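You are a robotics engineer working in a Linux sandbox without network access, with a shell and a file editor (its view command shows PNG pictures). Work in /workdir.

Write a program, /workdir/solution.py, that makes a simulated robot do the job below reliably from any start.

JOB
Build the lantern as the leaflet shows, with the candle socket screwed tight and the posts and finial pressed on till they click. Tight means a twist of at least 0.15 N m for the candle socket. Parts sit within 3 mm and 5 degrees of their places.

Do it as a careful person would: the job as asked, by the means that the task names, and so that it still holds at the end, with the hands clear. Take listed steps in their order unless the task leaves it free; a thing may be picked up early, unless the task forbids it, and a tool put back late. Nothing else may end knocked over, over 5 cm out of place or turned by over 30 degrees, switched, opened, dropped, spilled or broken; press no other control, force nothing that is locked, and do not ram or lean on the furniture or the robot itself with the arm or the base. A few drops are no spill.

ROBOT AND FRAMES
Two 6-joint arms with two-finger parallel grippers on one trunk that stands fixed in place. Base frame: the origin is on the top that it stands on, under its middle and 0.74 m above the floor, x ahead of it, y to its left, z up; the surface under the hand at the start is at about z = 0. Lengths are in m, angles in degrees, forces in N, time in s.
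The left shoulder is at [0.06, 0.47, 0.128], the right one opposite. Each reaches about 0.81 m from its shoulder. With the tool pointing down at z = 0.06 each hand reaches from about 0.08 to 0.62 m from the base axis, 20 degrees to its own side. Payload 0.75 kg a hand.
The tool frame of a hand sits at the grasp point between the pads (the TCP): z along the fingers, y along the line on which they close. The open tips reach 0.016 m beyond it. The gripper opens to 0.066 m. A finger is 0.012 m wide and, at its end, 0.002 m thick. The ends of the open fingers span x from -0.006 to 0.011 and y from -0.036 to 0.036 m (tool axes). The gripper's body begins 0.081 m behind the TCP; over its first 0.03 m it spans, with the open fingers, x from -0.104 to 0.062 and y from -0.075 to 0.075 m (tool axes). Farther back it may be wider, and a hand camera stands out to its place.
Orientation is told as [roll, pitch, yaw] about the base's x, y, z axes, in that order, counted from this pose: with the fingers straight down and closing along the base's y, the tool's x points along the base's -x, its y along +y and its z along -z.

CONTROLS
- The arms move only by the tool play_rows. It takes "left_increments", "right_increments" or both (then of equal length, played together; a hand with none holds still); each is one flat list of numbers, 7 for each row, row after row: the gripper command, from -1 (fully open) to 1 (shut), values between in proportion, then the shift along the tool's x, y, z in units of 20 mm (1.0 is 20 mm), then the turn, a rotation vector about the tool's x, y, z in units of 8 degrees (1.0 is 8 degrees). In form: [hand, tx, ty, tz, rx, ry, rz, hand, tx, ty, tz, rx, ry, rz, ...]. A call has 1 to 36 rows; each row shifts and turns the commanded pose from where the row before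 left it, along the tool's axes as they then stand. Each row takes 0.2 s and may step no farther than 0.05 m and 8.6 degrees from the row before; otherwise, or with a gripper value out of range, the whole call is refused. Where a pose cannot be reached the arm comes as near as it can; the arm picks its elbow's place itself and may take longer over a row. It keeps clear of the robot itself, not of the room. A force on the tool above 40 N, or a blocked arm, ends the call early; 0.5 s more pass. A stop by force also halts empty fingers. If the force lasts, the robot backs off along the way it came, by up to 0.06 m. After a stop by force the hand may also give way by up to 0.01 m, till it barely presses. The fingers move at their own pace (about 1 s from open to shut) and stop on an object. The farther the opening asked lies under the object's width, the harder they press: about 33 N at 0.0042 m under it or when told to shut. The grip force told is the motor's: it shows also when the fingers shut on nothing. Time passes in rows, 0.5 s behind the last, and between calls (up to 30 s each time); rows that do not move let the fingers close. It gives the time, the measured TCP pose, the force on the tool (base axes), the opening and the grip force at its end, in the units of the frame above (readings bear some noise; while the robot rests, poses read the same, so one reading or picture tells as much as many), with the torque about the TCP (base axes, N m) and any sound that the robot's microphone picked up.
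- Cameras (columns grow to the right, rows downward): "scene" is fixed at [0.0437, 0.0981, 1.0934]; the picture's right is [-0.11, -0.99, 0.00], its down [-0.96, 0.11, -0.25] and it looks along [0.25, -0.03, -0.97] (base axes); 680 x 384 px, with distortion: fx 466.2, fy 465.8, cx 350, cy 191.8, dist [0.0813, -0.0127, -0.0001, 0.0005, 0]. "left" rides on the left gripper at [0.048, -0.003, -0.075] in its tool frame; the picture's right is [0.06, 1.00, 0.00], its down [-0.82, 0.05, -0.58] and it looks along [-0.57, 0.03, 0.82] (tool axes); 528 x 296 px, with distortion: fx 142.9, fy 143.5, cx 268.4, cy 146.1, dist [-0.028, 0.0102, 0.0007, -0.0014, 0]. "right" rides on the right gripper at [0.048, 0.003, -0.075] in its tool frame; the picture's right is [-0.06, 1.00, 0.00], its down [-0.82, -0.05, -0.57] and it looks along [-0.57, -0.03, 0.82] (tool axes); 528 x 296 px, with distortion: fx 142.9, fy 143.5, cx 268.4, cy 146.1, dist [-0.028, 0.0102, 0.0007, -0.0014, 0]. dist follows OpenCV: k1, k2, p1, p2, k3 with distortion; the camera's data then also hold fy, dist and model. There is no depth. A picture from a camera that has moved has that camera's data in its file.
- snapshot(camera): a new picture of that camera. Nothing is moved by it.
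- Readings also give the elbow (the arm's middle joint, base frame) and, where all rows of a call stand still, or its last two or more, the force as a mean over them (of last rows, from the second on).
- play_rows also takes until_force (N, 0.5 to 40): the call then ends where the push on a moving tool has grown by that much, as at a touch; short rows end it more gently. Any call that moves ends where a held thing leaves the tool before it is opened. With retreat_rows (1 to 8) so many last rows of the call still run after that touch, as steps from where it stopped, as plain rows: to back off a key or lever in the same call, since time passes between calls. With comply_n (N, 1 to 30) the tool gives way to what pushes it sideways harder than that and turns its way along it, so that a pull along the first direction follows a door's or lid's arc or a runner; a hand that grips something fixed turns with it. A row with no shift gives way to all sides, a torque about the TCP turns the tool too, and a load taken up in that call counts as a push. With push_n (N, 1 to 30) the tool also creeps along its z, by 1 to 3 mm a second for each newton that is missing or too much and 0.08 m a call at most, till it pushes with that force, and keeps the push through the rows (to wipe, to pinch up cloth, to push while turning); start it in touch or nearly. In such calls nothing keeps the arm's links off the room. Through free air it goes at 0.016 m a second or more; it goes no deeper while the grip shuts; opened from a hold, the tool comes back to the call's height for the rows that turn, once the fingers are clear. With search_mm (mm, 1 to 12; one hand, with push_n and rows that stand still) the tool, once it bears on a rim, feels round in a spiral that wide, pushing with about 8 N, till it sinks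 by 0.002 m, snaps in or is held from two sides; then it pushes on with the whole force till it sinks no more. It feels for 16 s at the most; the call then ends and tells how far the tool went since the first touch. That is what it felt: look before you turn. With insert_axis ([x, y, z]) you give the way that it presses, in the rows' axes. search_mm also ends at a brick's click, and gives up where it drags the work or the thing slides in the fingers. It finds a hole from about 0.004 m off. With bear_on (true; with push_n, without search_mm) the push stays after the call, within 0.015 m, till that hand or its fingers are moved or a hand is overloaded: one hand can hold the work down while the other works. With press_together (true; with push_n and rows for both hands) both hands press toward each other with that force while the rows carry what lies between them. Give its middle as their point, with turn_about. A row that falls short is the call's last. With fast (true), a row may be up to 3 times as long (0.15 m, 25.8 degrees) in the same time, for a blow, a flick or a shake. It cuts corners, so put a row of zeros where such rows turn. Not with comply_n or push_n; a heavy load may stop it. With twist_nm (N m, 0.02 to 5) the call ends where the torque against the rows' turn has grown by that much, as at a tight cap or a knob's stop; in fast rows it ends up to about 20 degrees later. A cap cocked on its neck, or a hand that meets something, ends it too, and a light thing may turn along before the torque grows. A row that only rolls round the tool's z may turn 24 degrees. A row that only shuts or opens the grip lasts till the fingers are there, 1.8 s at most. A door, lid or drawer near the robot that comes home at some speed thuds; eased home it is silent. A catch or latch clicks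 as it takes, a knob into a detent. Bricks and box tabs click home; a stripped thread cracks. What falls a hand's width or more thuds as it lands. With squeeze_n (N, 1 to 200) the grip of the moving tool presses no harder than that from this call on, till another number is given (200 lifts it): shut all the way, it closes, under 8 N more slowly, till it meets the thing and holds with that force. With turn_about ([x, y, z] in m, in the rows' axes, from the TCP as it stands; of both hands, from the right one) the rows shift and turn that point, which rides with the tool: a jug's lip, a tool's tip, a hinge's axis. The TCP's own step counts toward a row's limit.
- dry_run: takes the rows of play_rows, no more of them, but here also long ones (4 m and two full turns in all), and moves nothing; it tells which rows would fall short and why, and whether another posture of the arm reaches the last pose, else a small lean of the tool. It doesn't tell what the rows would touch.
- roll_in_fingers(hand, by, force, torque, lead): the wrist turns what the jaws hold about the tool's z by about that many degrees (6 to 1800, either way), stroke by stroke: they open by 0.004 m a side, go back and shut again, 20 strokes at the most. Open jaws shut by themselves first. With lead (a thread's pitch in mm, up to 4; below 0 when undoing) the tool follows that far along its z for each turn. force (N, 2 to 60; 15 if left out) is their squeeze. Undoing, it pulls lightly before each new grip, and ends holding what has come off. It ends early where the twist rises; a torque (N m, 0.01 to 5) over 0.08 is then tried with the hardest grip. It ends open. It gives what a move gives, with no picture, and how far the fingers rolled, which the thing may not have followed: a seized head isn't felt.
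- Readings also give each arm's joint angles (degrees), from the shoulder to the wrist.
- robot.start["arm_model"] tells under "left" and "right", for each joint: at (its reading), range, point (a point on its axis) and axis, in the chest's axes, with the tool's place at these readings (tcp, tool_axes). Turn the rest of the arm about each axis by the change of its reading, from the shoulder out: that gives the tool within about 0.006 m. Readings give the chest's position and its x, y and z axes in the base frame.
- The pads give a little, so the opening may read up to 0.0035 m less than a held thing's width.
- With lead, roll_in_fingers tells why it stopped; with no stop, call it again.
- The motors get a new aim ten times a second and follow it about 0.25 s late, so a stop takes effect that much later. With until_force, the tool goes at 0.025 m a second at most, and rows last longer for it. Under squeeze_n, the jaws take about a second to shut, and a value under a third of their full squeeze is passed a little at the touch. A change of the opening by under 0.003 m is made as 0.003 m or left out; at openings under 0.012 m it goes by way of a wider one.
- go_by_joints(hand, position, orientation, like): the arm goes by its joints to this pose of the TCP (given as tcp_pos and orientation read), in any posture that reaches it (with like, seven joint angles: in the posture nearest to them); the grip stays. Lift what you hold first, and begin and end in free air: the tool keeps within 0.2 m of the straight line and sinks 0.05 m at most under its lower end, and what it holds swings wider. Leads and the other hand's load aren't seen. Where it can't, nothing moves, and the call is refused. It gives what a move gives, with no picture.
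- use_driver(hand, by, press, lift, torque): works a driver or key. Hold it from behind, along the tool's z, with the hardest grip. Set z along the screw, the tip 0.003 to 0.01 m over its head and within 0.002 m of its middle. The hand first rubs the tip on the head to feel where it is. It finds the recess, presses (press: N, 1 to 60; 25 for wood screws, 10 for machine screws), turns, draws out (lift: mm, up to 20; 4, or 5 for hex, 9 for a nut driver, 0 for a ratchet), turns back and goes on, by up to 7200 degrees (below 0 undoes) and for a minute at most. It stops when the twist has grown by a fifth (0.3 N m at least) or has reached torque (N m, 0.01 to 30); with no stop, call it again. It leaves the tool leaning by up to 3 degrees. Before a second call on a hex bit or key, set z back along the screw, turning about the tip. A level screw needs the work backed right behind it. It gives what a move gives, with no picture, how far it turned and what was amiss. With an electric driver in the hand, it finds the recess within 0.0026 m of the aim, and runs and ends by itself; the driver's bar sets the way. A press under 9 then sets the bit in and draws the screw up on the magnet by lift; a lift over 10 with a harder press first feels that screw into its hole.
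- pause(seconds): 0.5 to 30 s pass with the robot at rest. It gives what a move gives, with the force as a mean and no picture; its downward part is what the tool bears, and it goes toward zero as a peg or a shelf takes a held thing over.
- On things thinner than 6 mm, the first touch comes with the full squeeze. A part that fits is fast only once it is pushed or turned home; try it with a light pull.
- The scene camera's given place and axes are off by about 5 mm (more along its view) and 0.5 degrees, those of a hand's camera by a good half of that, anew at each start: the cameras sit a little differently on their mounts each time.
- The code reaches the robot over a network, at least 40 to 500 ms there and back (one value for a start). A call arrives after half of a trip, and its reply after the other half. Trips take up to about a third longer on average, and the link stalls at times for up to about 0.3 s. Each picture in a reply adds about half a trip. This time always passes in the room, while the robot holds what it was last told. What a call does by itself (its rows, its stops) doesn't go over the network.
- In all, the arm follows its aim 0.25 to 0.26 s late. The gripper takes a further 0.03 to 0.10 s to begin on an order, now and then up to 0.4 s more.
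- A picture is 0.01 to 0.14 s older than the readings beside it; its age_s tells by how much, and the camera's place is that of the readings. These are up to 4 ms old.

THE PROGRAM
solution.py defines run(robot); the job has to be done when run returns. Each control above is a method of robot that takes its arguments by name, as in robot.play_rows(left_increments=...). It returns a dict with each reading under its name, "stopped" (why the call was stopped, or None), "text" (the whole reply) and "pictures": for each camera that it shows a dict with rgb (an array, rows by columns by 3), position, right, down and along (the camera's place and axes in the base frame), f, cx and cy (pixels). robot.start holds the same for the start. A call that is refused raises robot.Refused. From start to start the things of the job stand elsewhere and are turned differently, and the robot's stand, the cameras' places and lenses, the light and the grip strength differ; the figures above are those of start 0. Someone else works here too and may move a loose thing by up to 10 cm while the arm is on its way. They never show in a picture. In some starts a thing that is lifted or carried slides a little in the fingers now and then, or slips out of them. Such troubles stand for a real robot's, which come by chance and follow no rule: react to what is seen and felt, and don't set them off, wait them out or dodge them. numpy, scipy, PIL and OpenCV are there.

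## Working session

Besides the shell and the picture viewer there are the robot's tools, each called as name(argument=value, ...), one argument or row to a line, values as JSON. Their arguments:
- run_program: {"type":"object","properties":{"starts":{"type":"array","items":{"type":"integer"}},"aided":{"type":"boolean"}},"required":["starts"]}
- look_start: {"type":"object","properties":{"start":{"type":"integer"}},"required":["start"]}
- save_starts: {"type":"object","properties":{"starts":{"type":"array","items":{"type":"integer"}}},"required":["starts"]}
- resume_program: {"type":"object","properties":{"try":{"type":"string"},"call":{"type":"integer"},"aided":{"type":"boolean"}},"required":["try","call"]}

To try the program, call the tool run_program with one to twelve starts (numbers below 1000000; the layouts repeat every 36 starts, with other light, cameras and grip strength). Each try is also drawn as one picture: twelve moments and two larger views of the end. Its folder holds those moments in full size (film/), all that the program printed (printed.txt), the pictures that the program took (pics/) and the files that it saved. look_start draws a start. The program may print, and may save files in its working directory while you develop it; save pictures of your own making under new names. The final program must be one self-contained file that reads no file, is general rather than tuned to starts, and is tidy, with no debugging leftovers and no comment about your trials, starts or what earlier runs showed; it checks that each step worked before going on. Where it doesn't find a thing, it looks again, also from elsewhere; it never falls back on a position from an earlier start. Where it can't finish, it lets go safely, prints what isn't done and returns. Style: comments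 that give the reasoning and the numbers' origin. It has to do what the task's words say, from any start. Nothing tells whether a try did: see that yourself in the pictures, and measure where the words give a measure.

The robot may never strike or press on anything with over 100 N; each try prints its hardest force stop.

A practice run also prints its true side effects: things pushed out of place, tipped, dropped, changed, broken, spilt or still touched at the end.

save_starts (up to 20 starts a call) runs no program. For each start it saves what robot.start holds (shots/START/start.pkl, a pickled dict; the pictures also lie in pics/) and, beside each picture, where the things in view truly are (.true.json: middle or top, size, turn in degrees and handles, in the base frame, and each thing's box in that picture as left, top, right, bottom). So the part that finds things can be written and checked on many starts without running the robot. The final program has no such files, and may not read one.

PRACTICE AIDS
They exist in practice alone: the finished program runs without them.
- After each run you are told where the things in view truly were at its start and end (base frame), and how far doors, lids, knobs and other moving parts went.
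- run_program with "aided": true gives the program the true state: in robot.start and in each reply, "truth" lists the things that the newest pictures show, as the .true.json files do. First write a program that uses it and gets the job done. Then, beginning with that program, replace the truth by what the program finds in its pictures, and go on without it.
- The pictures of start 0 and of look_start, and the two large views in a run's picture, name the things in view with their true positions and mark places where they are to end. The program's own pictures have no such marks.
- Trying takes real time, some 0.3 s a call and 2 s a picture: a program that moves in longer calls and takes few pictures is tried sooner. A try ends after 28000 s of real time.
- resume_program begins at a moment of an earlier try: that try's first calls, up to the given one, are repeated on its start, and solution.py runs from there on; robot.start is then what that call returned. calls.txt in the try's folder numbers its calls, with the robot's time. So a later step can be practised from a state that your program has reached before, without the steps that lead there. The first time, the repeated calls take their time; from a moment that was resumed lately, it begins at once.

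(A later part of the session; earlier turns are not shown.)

```bash
cd /workdir; sed -n '/checkpoint dish/,$p' runs/016_start2/log.txt | cut -c1-200
```

```text
== checkpoint dish call 43 cpu 7
PLAN socket left lean 45 -45 cost 0.2
  #44 t104 play r rows22  F[ 1  1 -5] w65.9 g0  
  #45 t108 play l rows19  F[-2  1  2] w42.6 g0  
     travel err [-0.9 0.4 -5.1]mm [0.2 0.4 0.3]d
  look21 l base:- socket:0.71(0.1mm 0.1d)
  #47 t111 play l rows5  F[0 2 2] w42.6 g0  
     arrive err [-0.3 -0.9 -0.1]mm [0.1 -0.2 -0.1]d
  #48 t114 play l rows8  F[ 0 -1  4] w42.6 g0  
     slide err [-0.2 -0.8 2.5]mm [0.1 -0.1 0.0]d
  look22 l socket:0.66(0.0mm 0.1d)
  #50 t116 play l rows3 {'squeeze_n': 200} F[-1  1  3] w28.2 g33  
  #51 t118 play l rows4  F[ 0  0 -6] w28.2 g33  
     slide err [0.1 0.4 1.5]mm [0.2 -0.0 0.1]d
  #52 t125 play l rows32  F[-1  1  1] w28.2 g33  
     travel err [1.4 0.8 0.6]mm [-0.2 -0.6 -0.2]d
  #53 t133 play r rows33  F[-11 -12   1] w65.9 g0  
  look23 l base:0.84(0.0mm 0.0d) socket:0.74(6.2mm 9.4d)
  look24 r base:0.88(0.0mm 0.0d) socket:-
  #56 t136 play l rows6  F[0 0 3] w28.2 g33  
     arrive err [-0.5 0.6 1.6]mm [0.1 0.2 -0.2]d
  look25 l base:0.66(0.0mm 0.0d) socket:0.62(0.1mm 0.1d)
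  look26 r base:0.88(0.0mm 0.0d) socket:0.31(0.0mm 0.0d)
  #59 t140 play l rows5  F[0 1 1] w28.2 g33  
     arrive err [0.2 -0.4 0.4]mm [-0.1 -0.0 0.2]d
  #60 t141 play l rows5  F[0 0 4] w28.2 g33  
     slide err [0.3 -0.9 1.1]mm [-0.1 0.1 -0.0]d
  look27 r base:0.88(0.0mm 0.0d) socket:0.90(1.9mm 0.7d)
  look28 l base:0.75(0.0mm 0.0d) socket:0.61(0.8mm 0.7d)
  RESULT socket [-0.1 0.1 1.9]mm [0.1 0.4 0.0]d
   TRUE candle socket [ 0.0892 52.4308 57.    ] yaw -106.0 tilt 9 [0.035, 0.078] base ([0.183, 0.166, 0.026], 35.0)
  #63 t145 play l rows3  F[ 1 -3  0] w42.1 g0  
  #64 t147 play l rows6  F[ 0  0 -5] w42.1 g0  
     slide err [0.2 -1.8 1.6]mm [-0.5 -0.1 0.0]d
  look29 l base:0.91(0.0mm 0.0d) socket:0.66(3.1mm 2.2d)
  RESULT socket [1.1 -3.5 2.1]mm [2.0 1.4 -0.0]d
   TRUE candle socket [-0.8124 49.3998 56.    ] yaw -106.0 tilt 0 [0.036, 0.075] base ([0.183, 0.166, 0.026], 35.0)
== checkpoint stand call 65 cpu 9
PLAN socket left lean -2 0 cost 0.0
  #66 t151 play l rows9  F[-1  0  1] w42.1 g0  
     travel err [0.1 2.0 2.3]mm [-0.1 -0.2 -0.1]d
  look30 l base:0.94(0.0mm 0.0d) socket:0.78(1.5mm 1.9d)
  #68 t154 play l rows5  F[0 1 2] w42.1 g0  
     arrive err [0.4 0.2 0.5]mm [-0.1 0.0 0.3]d
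  #69 t156 play l rows8  F[1 0 4] w42.1 g0  
     slide err [-0.3 -1.1 0.2]mm [0.1 0.1 0.1]d
  look31 l socket:0.70(0.8mm 1.0d)
  #71 t158 play l rows3 {'squeeze_n': 200} F[ 1 -1  5] w28.2 g33  
  #72 t160 play l rows4  F[ 1  0 -6] w28.2 g34  
     slide err [-0.2 -1.5 -1.2]mm [0.1 -0.1 -0.1]d
  #73 t163 play l rows9  F[ 1 -3  2] w28.2 g33  
     travel err [-1.5 -1.3 -2.1]mm [0.3 0.0 -0.1]d
  #74 t169 play r rows22  F[2 5 2] w65.9 g0  
  look32 l base:0.94(0.0mm 0.0d) dish:0.97(0.1mm 0.1d) socket:0.85(0.7mm 0.5d)
  look33 r base:0.92(0.0mm 0.0d) dish:0.80(0.5mm 0.4d) socket:0.89(0.1mm 0.1d)
  #77 t172 play l rows5  F[ 0 -2  2] w28.2 g33  
     arrive err [-1.8 -0.3 0.5]mm [-0.3 0.0 0.0]d
  look34 l base:0.95(0.0mm 0.0d) dish:0.89(0.1mm 0.1d) socket:0.92(0.0mm 0.1d)
  look35 r base:0.92(0.0mm 0.0d) dish:0.81(0.1mm 0.3d) socket:0.81(0.1mm 0.1d)
  #80 t175 play l rows5  F[0 0 2] w28.2 g33  
     arrive err [0.7 -0.5 -0.2]mm [-0.0 -0.0 -0.1]d
  #81 t178 play l rows8  F[0 1 9] w28.2 g33  
     slide err [0.1 0.1 2.1]mm [0.1 -0.0 0.0]d
  look36 r base:0.96(0.0mm 0.0d) socket:0.81(0.4mm 0.4d)
  look37 l base:0.99(0.0mm 0.0d) socket:0.92(0.6mm 1.0d)
  RESULT socket [0.0 -0.1 0.1]mm [-0.6 -0.0 -0.0]d
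   TRUE candle socket [ 0.  0. 60.] yaw -106.0 tilt 0 [0.041, 0.08] base ([0.183, 0.166, 0.026], 35.0)
  #84 t182 play l rows3  F[0 0 1] w42.1 g0  
  look38 r base:0.97(0.0mm 0.0d) socket:0.81(0.8mm 0.6d)
[19 19 19 19 19 19 19 19 19 19 19 19 19 20 20 20 20 20 20 20 21 21 20 20 20 20 20 20 20 20 20 19 19 19 19 19 19 19 19 19 19 19 19 19 19 19 19 20 20 20 20 20 20 20 21 21 21 20 20 20 20 20 20 20 20 20
 19 19 19]
  #86 t185 play l rows6  F[-1  2  0] w42.1 g0  
     M [-0.1, -0.09, -0.15] j6 109 tcp [181.6413 165.509   75.6053]
  #87 t186 play l rows3 {'squeeze_n': 200} F[-1  3  2] w26.2 g33  
  #88 t198 play l rows32 {'twist_nm': 0.2} F[-1  2  0] w26.2 g34  
     M [-0.01, -0.03, 0.15] j6 -109 tcp [182.0359 166.0314  75.4067]
  #89 t200 play l rows3  F[-1  0  2] w42.2 g0  
  look39 r base:0.97(0.0mm 0.0d) socket:0.86(0.5mm 0.1d)
  RESULT socket [0.8 -0.3 0.2]mm [-1.3 -0.3 0.0]d
   TRUE candle socket [ 0.  0. 60.] yaw 37.0 tilt 0 [0.04, 0.079] base ([0.183, 0.167, 0.026], 34.0)
  #91 t204 play l rows11  F[0 2 2] w42.2 g0  
     M [-0.07, -0.01, -0.12] j6 109 tcp [181.6318 166.2304  75.1044]
  #92 t206 play l rows3 {'squeeze_n': 200} F[0 0 2] w26.4 g33  
  #93 t217 play l rows32 {'twist_nm': 0.2} F[-1  4  2] w26.2 g34  
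     M [-0.1, -0.01, 0.17] j6 -110 tcp [182.1382 166.2279  74.602 ]
  #94 t219 play l rows3  F[-2  4  1] w42.2 g0  
  look40 r base:0.95(0.0mm 0.0d) socket:1.00(0.6mm 0.3d)
  RESULT socket [0.5 -0.2 -0.3]mm [-1.1 -0.6 0.1]d
   TRUE candle socket [ 0.  0. 59.] yaw -186.0 tilt 0 [0.04, 0.079] base ([0.183, 0.167, 0.026], 34.0)
  #96 t222 play l rows11  F[ 1 -3  0] w42.2 g0  
     M [0.09, -0.03, -0.1] j6 109 tcp [182.0405 165.729   74.4074]
  #97 t224 play l rows3 {'squeeze_n': 200} F[-1  1  0] w26.9 g33  
  #98 t234 play l rows32 {'twist_nm': 0.2} F[ 1 -4  2] w26.2 g33  
     M [0.24, -0.08, 0.07] j6 -110 tcp [181.8349 166.326   73.9014]
  #99 t237 play l rows3  F[ 0 -1  1] w42.2 g0  
  look41 r base:0.97(0.0mm 0.0d) socket:0.71(1.0mm 0.2d)
  RESULT socket [0.6 -0.2 -1.3]mm [-0.9 -0.7 0.1]d
   TRUE candle socket [ 0.  0. 59.] yaw -50.0 tilt 0 [0.039, 0.078] base ([0.183, 0.167, 0.026], 34.0)
  #101 t241 play l rows11  F[-1  2  0] w42.2 g0  
     M [-0.04, -0.02, -0.12] j6 109 tcp [181.1261 167.2228  73.995 ]
  #102 t242 play l rows3 {'squeeze_n': 200} F[0 0 1] w27.0 g33  
  #103 t252 play l rows32 {'twist_nm': 0.2} F[ 2 -4  0] w26.2 g33  
     M [0.19, -0.05, 0.1] j6 -110 tcp [181.5365 166.7232  73.7031]
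  #104 t255 play l rows3  F[ 0 -1  1] w42.2 g0  
  look42 r base:0.97(0.0mm 0.0d) socket:0.86(0.6mm 0.2d)
  RESULT socket [0.4 -0.1 -1.8]mm [-0.7 -0.8 0.1]d
   TRUE candle socket [ 0.  0. 58.] yaw 84.0 tilt 0 [0.039, 0.078] base ([0.182, 0.167, 0.026], 34.0)
  #106 t259 play l rows11  F[ 0 -1  1] w42.2 g0  
     M [0.13, -0.05, -0.09] j6 109 tcp [181.2334 166.5242  73.7051]
  #107 t261 play l rows3 {'squeeze_n': 200} F[-1  1  0] w26.9 g33  
  #108 t271 play l rows32 {'twist_nm': 0.2} F[0 0 1] w26.2 g33 stopped in row 30 (left hand): the torque grew by the amount asked; the commanded pose is now the measured one 
     M [-0.05, 0.03, -0.36] j6 -92 tcp [181.1353 166.9189  73.3035]
  #109 t273 play l rows13 {'twist_nm': 0.2} F[1 0 1] w26.2 g33 stopped in row 3 (left hand): the torque grew by the amount asked; the commanded pose is now the measured one 
     M [-0.05, 0.0, -0.39] j6 -94 tcp [181.1425 166.8158  73.3087]
  #110 t275 play l rows3  F[0 0 1] w42.2 g0  
  look43 r base:0.98(0.0mm 0.0d) socket:1.00(0.4mm 0.5d)
  RESULT socket [0.4 -0.4 -1.5]mm [-1.2 -0.9 0.1]d
   TRUE candle socket [ 0.  0. 57.] yaw -126.0 tilt 0 [0.038, 0.077] base ([0.182, 0.167, 0.026], 34.0)
  #112 t278 play l rows6  F[ 1  0 -5] w42.2 g0  
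     slide err [-0.3 1.5 -1.0]mm [0.2 -0.1 1.2]d
  look44 l base:0.90(0.0mm 0.0d) socket:0.72(0.1mm 0.8d)
== checkpoint screw call 113 cpu 11
PLAN candle left lean 15 16 cost 0.2
  #114 t283 play l rows21  F[ 0 -2  3] w36.2 g0  
     travel err [-1.0 6.6 -7.4]mm [0.4 1.1 1.2]d
  look45 l base:- candle:0.94(0.5mm 0.0d)
  #116 t286 play l rows5  F[-2  1  2] w36.2 g0  
     arrive err [-0.7 -0.7 -1.3]mm [0.0 0.0 0.1]d
  #117 t288 play l rows8  F[ 0 -1  3] w36.2 g0  
     slide err [-0.3 -0.2 1.9]mm [-0.0 0.0 0.1]d
  look46 l candle:0.89(0.1mm 0.0d)
  #119 t291 play l rows3 {'squeeze_n': 15} F[-1  0  3] w19.0 g12  
  #120 t293 play l rows4  F[ 0 -1 -5] w19.0 g13  
     slide err [0.3 -0.6 1.8]mm [-0.0 0.1 -0.1]d
  #121 t296 play l rows12  F[-2  1  2] w19.0 g13  
     travel err [1.0 4.3 0.6]mm [-0.0 -0.9 -0.1]d
  look47 l base:0.99(0.0mm 0.0d) socket:0.82(0.5mm 0.4d) candle:0.98(0.5mm 0.8d)
  look48 r base:0.96(0.0mm 0.0d) socket:0.87(0.2mm 0.1d) candle:1.00(0.2mm 0.2d)
  #124 t300 play l rows5  F[-1  0  4] w19.0 g13  
     arrive err [0.2 -0.7 0.9]mm [-0.1 -0.2 -0.0]d
  look49 l base:1.00(0.0mm 0.0d) socket:0.82(0.1mm 0.1d) candle:0.94(0.1mm 0.1d)
  look50 r base:0.96(0.0mm 0.0d) socket:0.91(0.1mm 0.0d) candle:0.90(0.1mm 0.1d)
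  #127 t303 play l rows5  F[ 0 -1  2] w19.0 g13  
     arrive err [0.3 -0.5 0.6]mm [0.1 0.0 0.0]d
  #128 t306 play l rows10  F[0 1 3] w19.0 g13  
     slide err [0.1 -0.4 1.8]mm [0.0 0.0 0.1]d
  look51 r base:0.97(0.0mm 0.0d) candle:-
  look52 l base:1.00(0.0mm 0.0d) candle:1.00(0.9mm 0.9d)
  RESULT candle [-0.1 0.0 -0.8]mm [0.7 0.5 0.3]d
   TRUE lantern candle [ 0.829  -0.5592 88.    ] yaw -74.0 tilt 0 [0.057, 0.118] base ([0.182, 0.167, 0.026], 34.0)
   TRUE candle socket [ 0.  0. 57.] yaw -126.0 tilt 0 [0.038, 0.077] base ([0.182, 0.167, 0.026], 34.0)
  #131 t309 play l rows3  F[ 1 -1  3] w36.0 g0  
  #132 t311 play l rows6  F[ 1  0 -5] w36.0 g0  
     slide err [0.0 -0.4 1.5]mm [-0.3 -0.1 -0.0]d
  look53 l base:1.00(0.0mm 0.0d) candle:1.00(1.0mm 0.5d)
  RESULT candle [-0.1 0.3 -0.5]mm [1.3 0.6 0.3]d
   TRUE lantern candle [ 0.829  -0.5592 87.    ] yaw -74.0 tilt 0 [0.057, 0.118] base ([0.182, 0.167, 0.026], 34.0)
   TRUE candle socket [ 0.  0. 57.] yaw -126.0 tilt 0 [0.038, 0.077] base ([0.182, 0.167, 0.026], 34.0)
== checkpoint candle call 133 cpu 12
PLAN post0 left lean 0 0 cost 0.0
  #134 t317 play l rows21  F[-1  1  1] w36.0 g0  
     travel err [-1.3 -0.1 -3.2]mm [-0.5 0.9 -0.1]d
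  look54 l base:- post0:0.73(0.1mm 0.1d)
  #136 t320 play l rows5  F[0 0 3] w36.0 g0  
     arrive err [-0.8 -0.5 2.5]mm [-0.1 -0.2 -0.0]d
  #137 t322 play l rows8  F[1 0 4] w36.0 g0  
     slide err [-0.5 -0.5 -0.1]mm [0.0 0.2 -0.0]d
  look55 l post0:0.82(0.0mm 0.1d)
  #139 t325 play l rows3 {'squeeze_n': 200} F[ 1 -1  4] w22.1 g32  
  #140 t327 play l rows4  F[ 0  1 -5] w22.1 g33  
     slide err [-0.8 -0.3 0.8]mm [-0.1 0.1 0.0]d
  #141 t332 play l rows20  F[0 0 2] w22.1 g33  
     travel err [1.3 0.2 -2.0]mm [0.7 -0.6 -0.0]d
  #142 t337 play r rows20  F[1 3 4] w65.9 g0  
  look56 l base:0.97(0.0mm 0.0d) post0:0.79(0.5mm 0.2d)
  look57 r base:0.82(0.0mm 0.0d) post0:0.95(0.1mm 0.2d)
  #145 t340 play l rows5  F[ 0 -1  3] w22.1 g33  
     arrive err [-0.6 0.5 1.4]mm [-0.2 -0.1 -0.1]d
  look58 l base:0.93(0.0mm 0.0d) post0:0.87(0.0mm 0.0d)
  look59 r base:0.81(0.0mm 0.0d) post0:0.88(0.0mm 0.0d)
  #148 t344 play l rows9  F[ 1 -2 12] w22.1 g33  
     slide err [0.4 -0.5 3.2]mm [-0.1 -0.1 0.3]d
  look60 r base:0.78(0.0mm 0.0d) post0:0.78(0.4mm 0.2d)
  look61 l base:0.91(0.0mm 0.0d) post0:0.86(0.2mm 0.2d)
  RESULT post0 [0.6 -0.5 0.8]mm [0.2 0.2 0.3]d
   TRUE grooved post [ 55.4934  55.448  101.    ] yaw -179.0 tilt 0 [0.023, 0.178] base ([0.182, 0.167, 0.026], 34.0)
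  #151 t347 play l rows5 {'push_n': 10, 'insert_axis': [-0.03, -0.02, 1.0]} F[ 2 -1 12] w22.1 g33  
  look62 r base:0.81(0.0mm 0.0d) post0:0.79(0.1mm 0.1d)
  RESULT post0 [0.7 -1.4 1.3]mm [0.1 0.1 0.4]d
   TRUE grooved post [ 54.9342  54.619  101.    ] yaw -179.0 tilt 0 [0.023, 0.178] base ([0.182, 0.167, 0.026], 34.0)
  #153 t350 play l rows5 {'push_n': 20, 'insert_axis': [-0.01, -0.02, 1.0]} F[ 0  1 21] w22.1 g33  {'heard': 'snap'}
  look63 r base:0.81(0.0mm 0.0d) post0:0.77(2.0mm 0.8d)
  RESULT post0 [1.0 -1.8 1.3]mm [0.2 0.2 0.4]d
   TRUE grooved post [ 54.9342  54.619  100.    ] yaw -179.0 tilt 1 [0.022, 0.177] base ([0.182, 0.167, 0.026], 34.0)
  #155 t352 play l rows5 {'push_n': 30, 'insert_axis': [0.01, -0.02, 1.0]} F[-1  4 30] w22.2 g33  
  look64 r base:0.80(0.0mm 0.0d) post0:0.81(0.3mm 0.2d)
  RESULT post0 [2.1 -3.4 -1.6]mm [-0.2 -0.1 0.3]d
   TRUE grooved post [ 54.9342  54.619  100.    ] yaw -179.0 tilt 1 [0.022, 0.177] base ([0.182, 0.167, 0.026], 34.0)
  #157 t355 play l rows3  F[1 1 7] w35.0 g0  
  #158 t357 play l rows6  F[-1  0 -4] w35.0 g0  
     slide err [-2.8 3.4 -17.6]mm [1.7 1.3 0.1]d
  look65 l base:0.91(0.0mm 0.0d) post0:0.54(0.1mm 0.1d)
  RESULT post0 [-2.0 3.1 -16.7]mm [1.4 0.9 0.4]d
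   TRUE grooved post [ 55.4934  55.448  100.    ] yaw -179.0 tilt 0 [0.022, 0.177] base ([0.182, 0.167, 0.026], 34.0)
== checkpoint post0 call 159 cpu 14
PLAN post1 left lean 0 0 cost 0.0
  #160 t362 play l rows16  F[-4  2 15] w34.6 g0  
     travel err [-4.4 3.2 -14.9]mm [1.3 1.4 -0.1]d
  look66 l base:0.00(0.0mm 0.0d) post1:0.35(0.0mm 0.0d)
  #162 t365 play l rows5  F[0 1 5] w35.0 g0  
     arrive err [-0.0 0.4 -6.3]mm [0.4 0.4 -0.3]d
  #163 t366 play l rows5  F[-2  0  2] w35.2 g0  
     arrive err [0.3 -2.3 -4.7]mm [0.0 0.5 -0.0]d
  #164 t368 play l rows5  F[-1  2  5] w35.0 g0  
     arrive err [2.3 1.9 2.4]mm [-0.2 -0.5 0.1]d
  #165 t370 play l rows5  F[ 2 -1  3] w35.0 g0  
     arrive err [-0.8 -0.6 -2.6]mm [0.2 0.2 0.2]d
  #166 t372 play l rows7  F[-6  2  0] w35.2 g0 stopped in row 6 (left hand): the force on the tool passed its limit at 45 N (the readings are from after the stop); the commanded pose is now the measur
     slide err [1.6 -3.0 42.1]mm [-1.8 -2.6 0.0]d
```

```bash
cd /workdir; stat -c '%y %n' runs/016_start2/cp_*.pkl runs/016_start2/start.pkl runs/016_start2/film.png runs/016_start2/looks/0{01,02,03,04,05,06,07,39,40,41,63,64,65,66}.pkl | sort | cut -c12-19,36-; sed -n '/^#153/,/^#155/p' runs/016_start2/texts.txt | head -30; python3 lk.py 016 22,23,25,27,28,29 socket 100
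```

```text
00:00:00 runs/016_start2/film.png
18:29:30 runs/016_start2/start.pkl
18:29:32 runs/016_start2/looks/001.pkl
18:29:34 runs/016_start2/looks/002.pkl
18:29:36 runs/016_start2/looks/003.pkl
18:29:38 runs/016_start2/looks/004.pkl
18:29:40 runs/016_start2/looks/005.pkl
18:29:50 runs/016_start2/looks/006.pkl
18:29:57 runs/016_start2/looks/007.pkl
18:30:53 runs/016_start2/cp_survey.pkl
18:32:09 runs/016_start2/cp_dish.pkl
18:33:36 runs/016_start2/cp_stand.pkl
18:35:21 runs/016_start2/looks/039.pkl
18:36:04 runs/016_start2/looks/040.pkl
18:36:48 runs/016_start2/looks/041.pkl
18:38:17 runs/016_start2/cp_screw.pkl
18:39:12 runs/016_start2/cp_candle.pkl
18:40:22 runs/016_start2/looks/063.pkl
18:40:28 runs/016_start2/looks/064.pkl
18:40:35 runs/016_start2/looks/065.pkl
18:40:35 runs/016_start2/cp_post0.pkl
18:40:44 runs/016_start2/looks/066.pkl
#153 play_rows
time: 349.9
left_tcp_pos: [0.2008, 0.2427, 0.1506]
left_orientation: [0.9, -0.3, -56.3]
left_contact_force: [0.1, 1.5, 25.2]
left_mean force: [0.34, 1.38, 21.13]
left_ft_torque: [0.29, 0.29, -0.05]
left_width: 0.0221
left_grasp_force: 33.0
left_joint angles: [58.9, -15.3, 0.0, 121.4, -0.9, 73.7, 2.8]
left_elbow: [0.049, 0.4888, 0.4332]
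right_tcp_pos: [0.2968, 0.0693, 0.1114]
right_orientation: [-4.9, -54.3, 128.1]
right_contact_force: [-1.6, -1.7, 3.0]
right_mean force: [-1.86, -2.02, 1.89]
right_ft_torque: [-0.04, -0.02, 0.02]
right_width: 0.0659
right_grasp_force: 0.0
right_joint angles: [51.2, 38.2, 0.0, 71.1, 59.0, 63.6, -99.3]
right_elbow: [0.2061, -0.2889, 0.327]
left joints allow a turn about the tool's z of: [170.0, -170.0]
chest position: [0.0002, 0.0, 0.1281]
chest axes: [[1.0, 0.0, 0.0002], [0.0, 1.0, 0.0002], [-0.0002, -0.0002, 1.0]]
heard: snap
#155 play_rows
```

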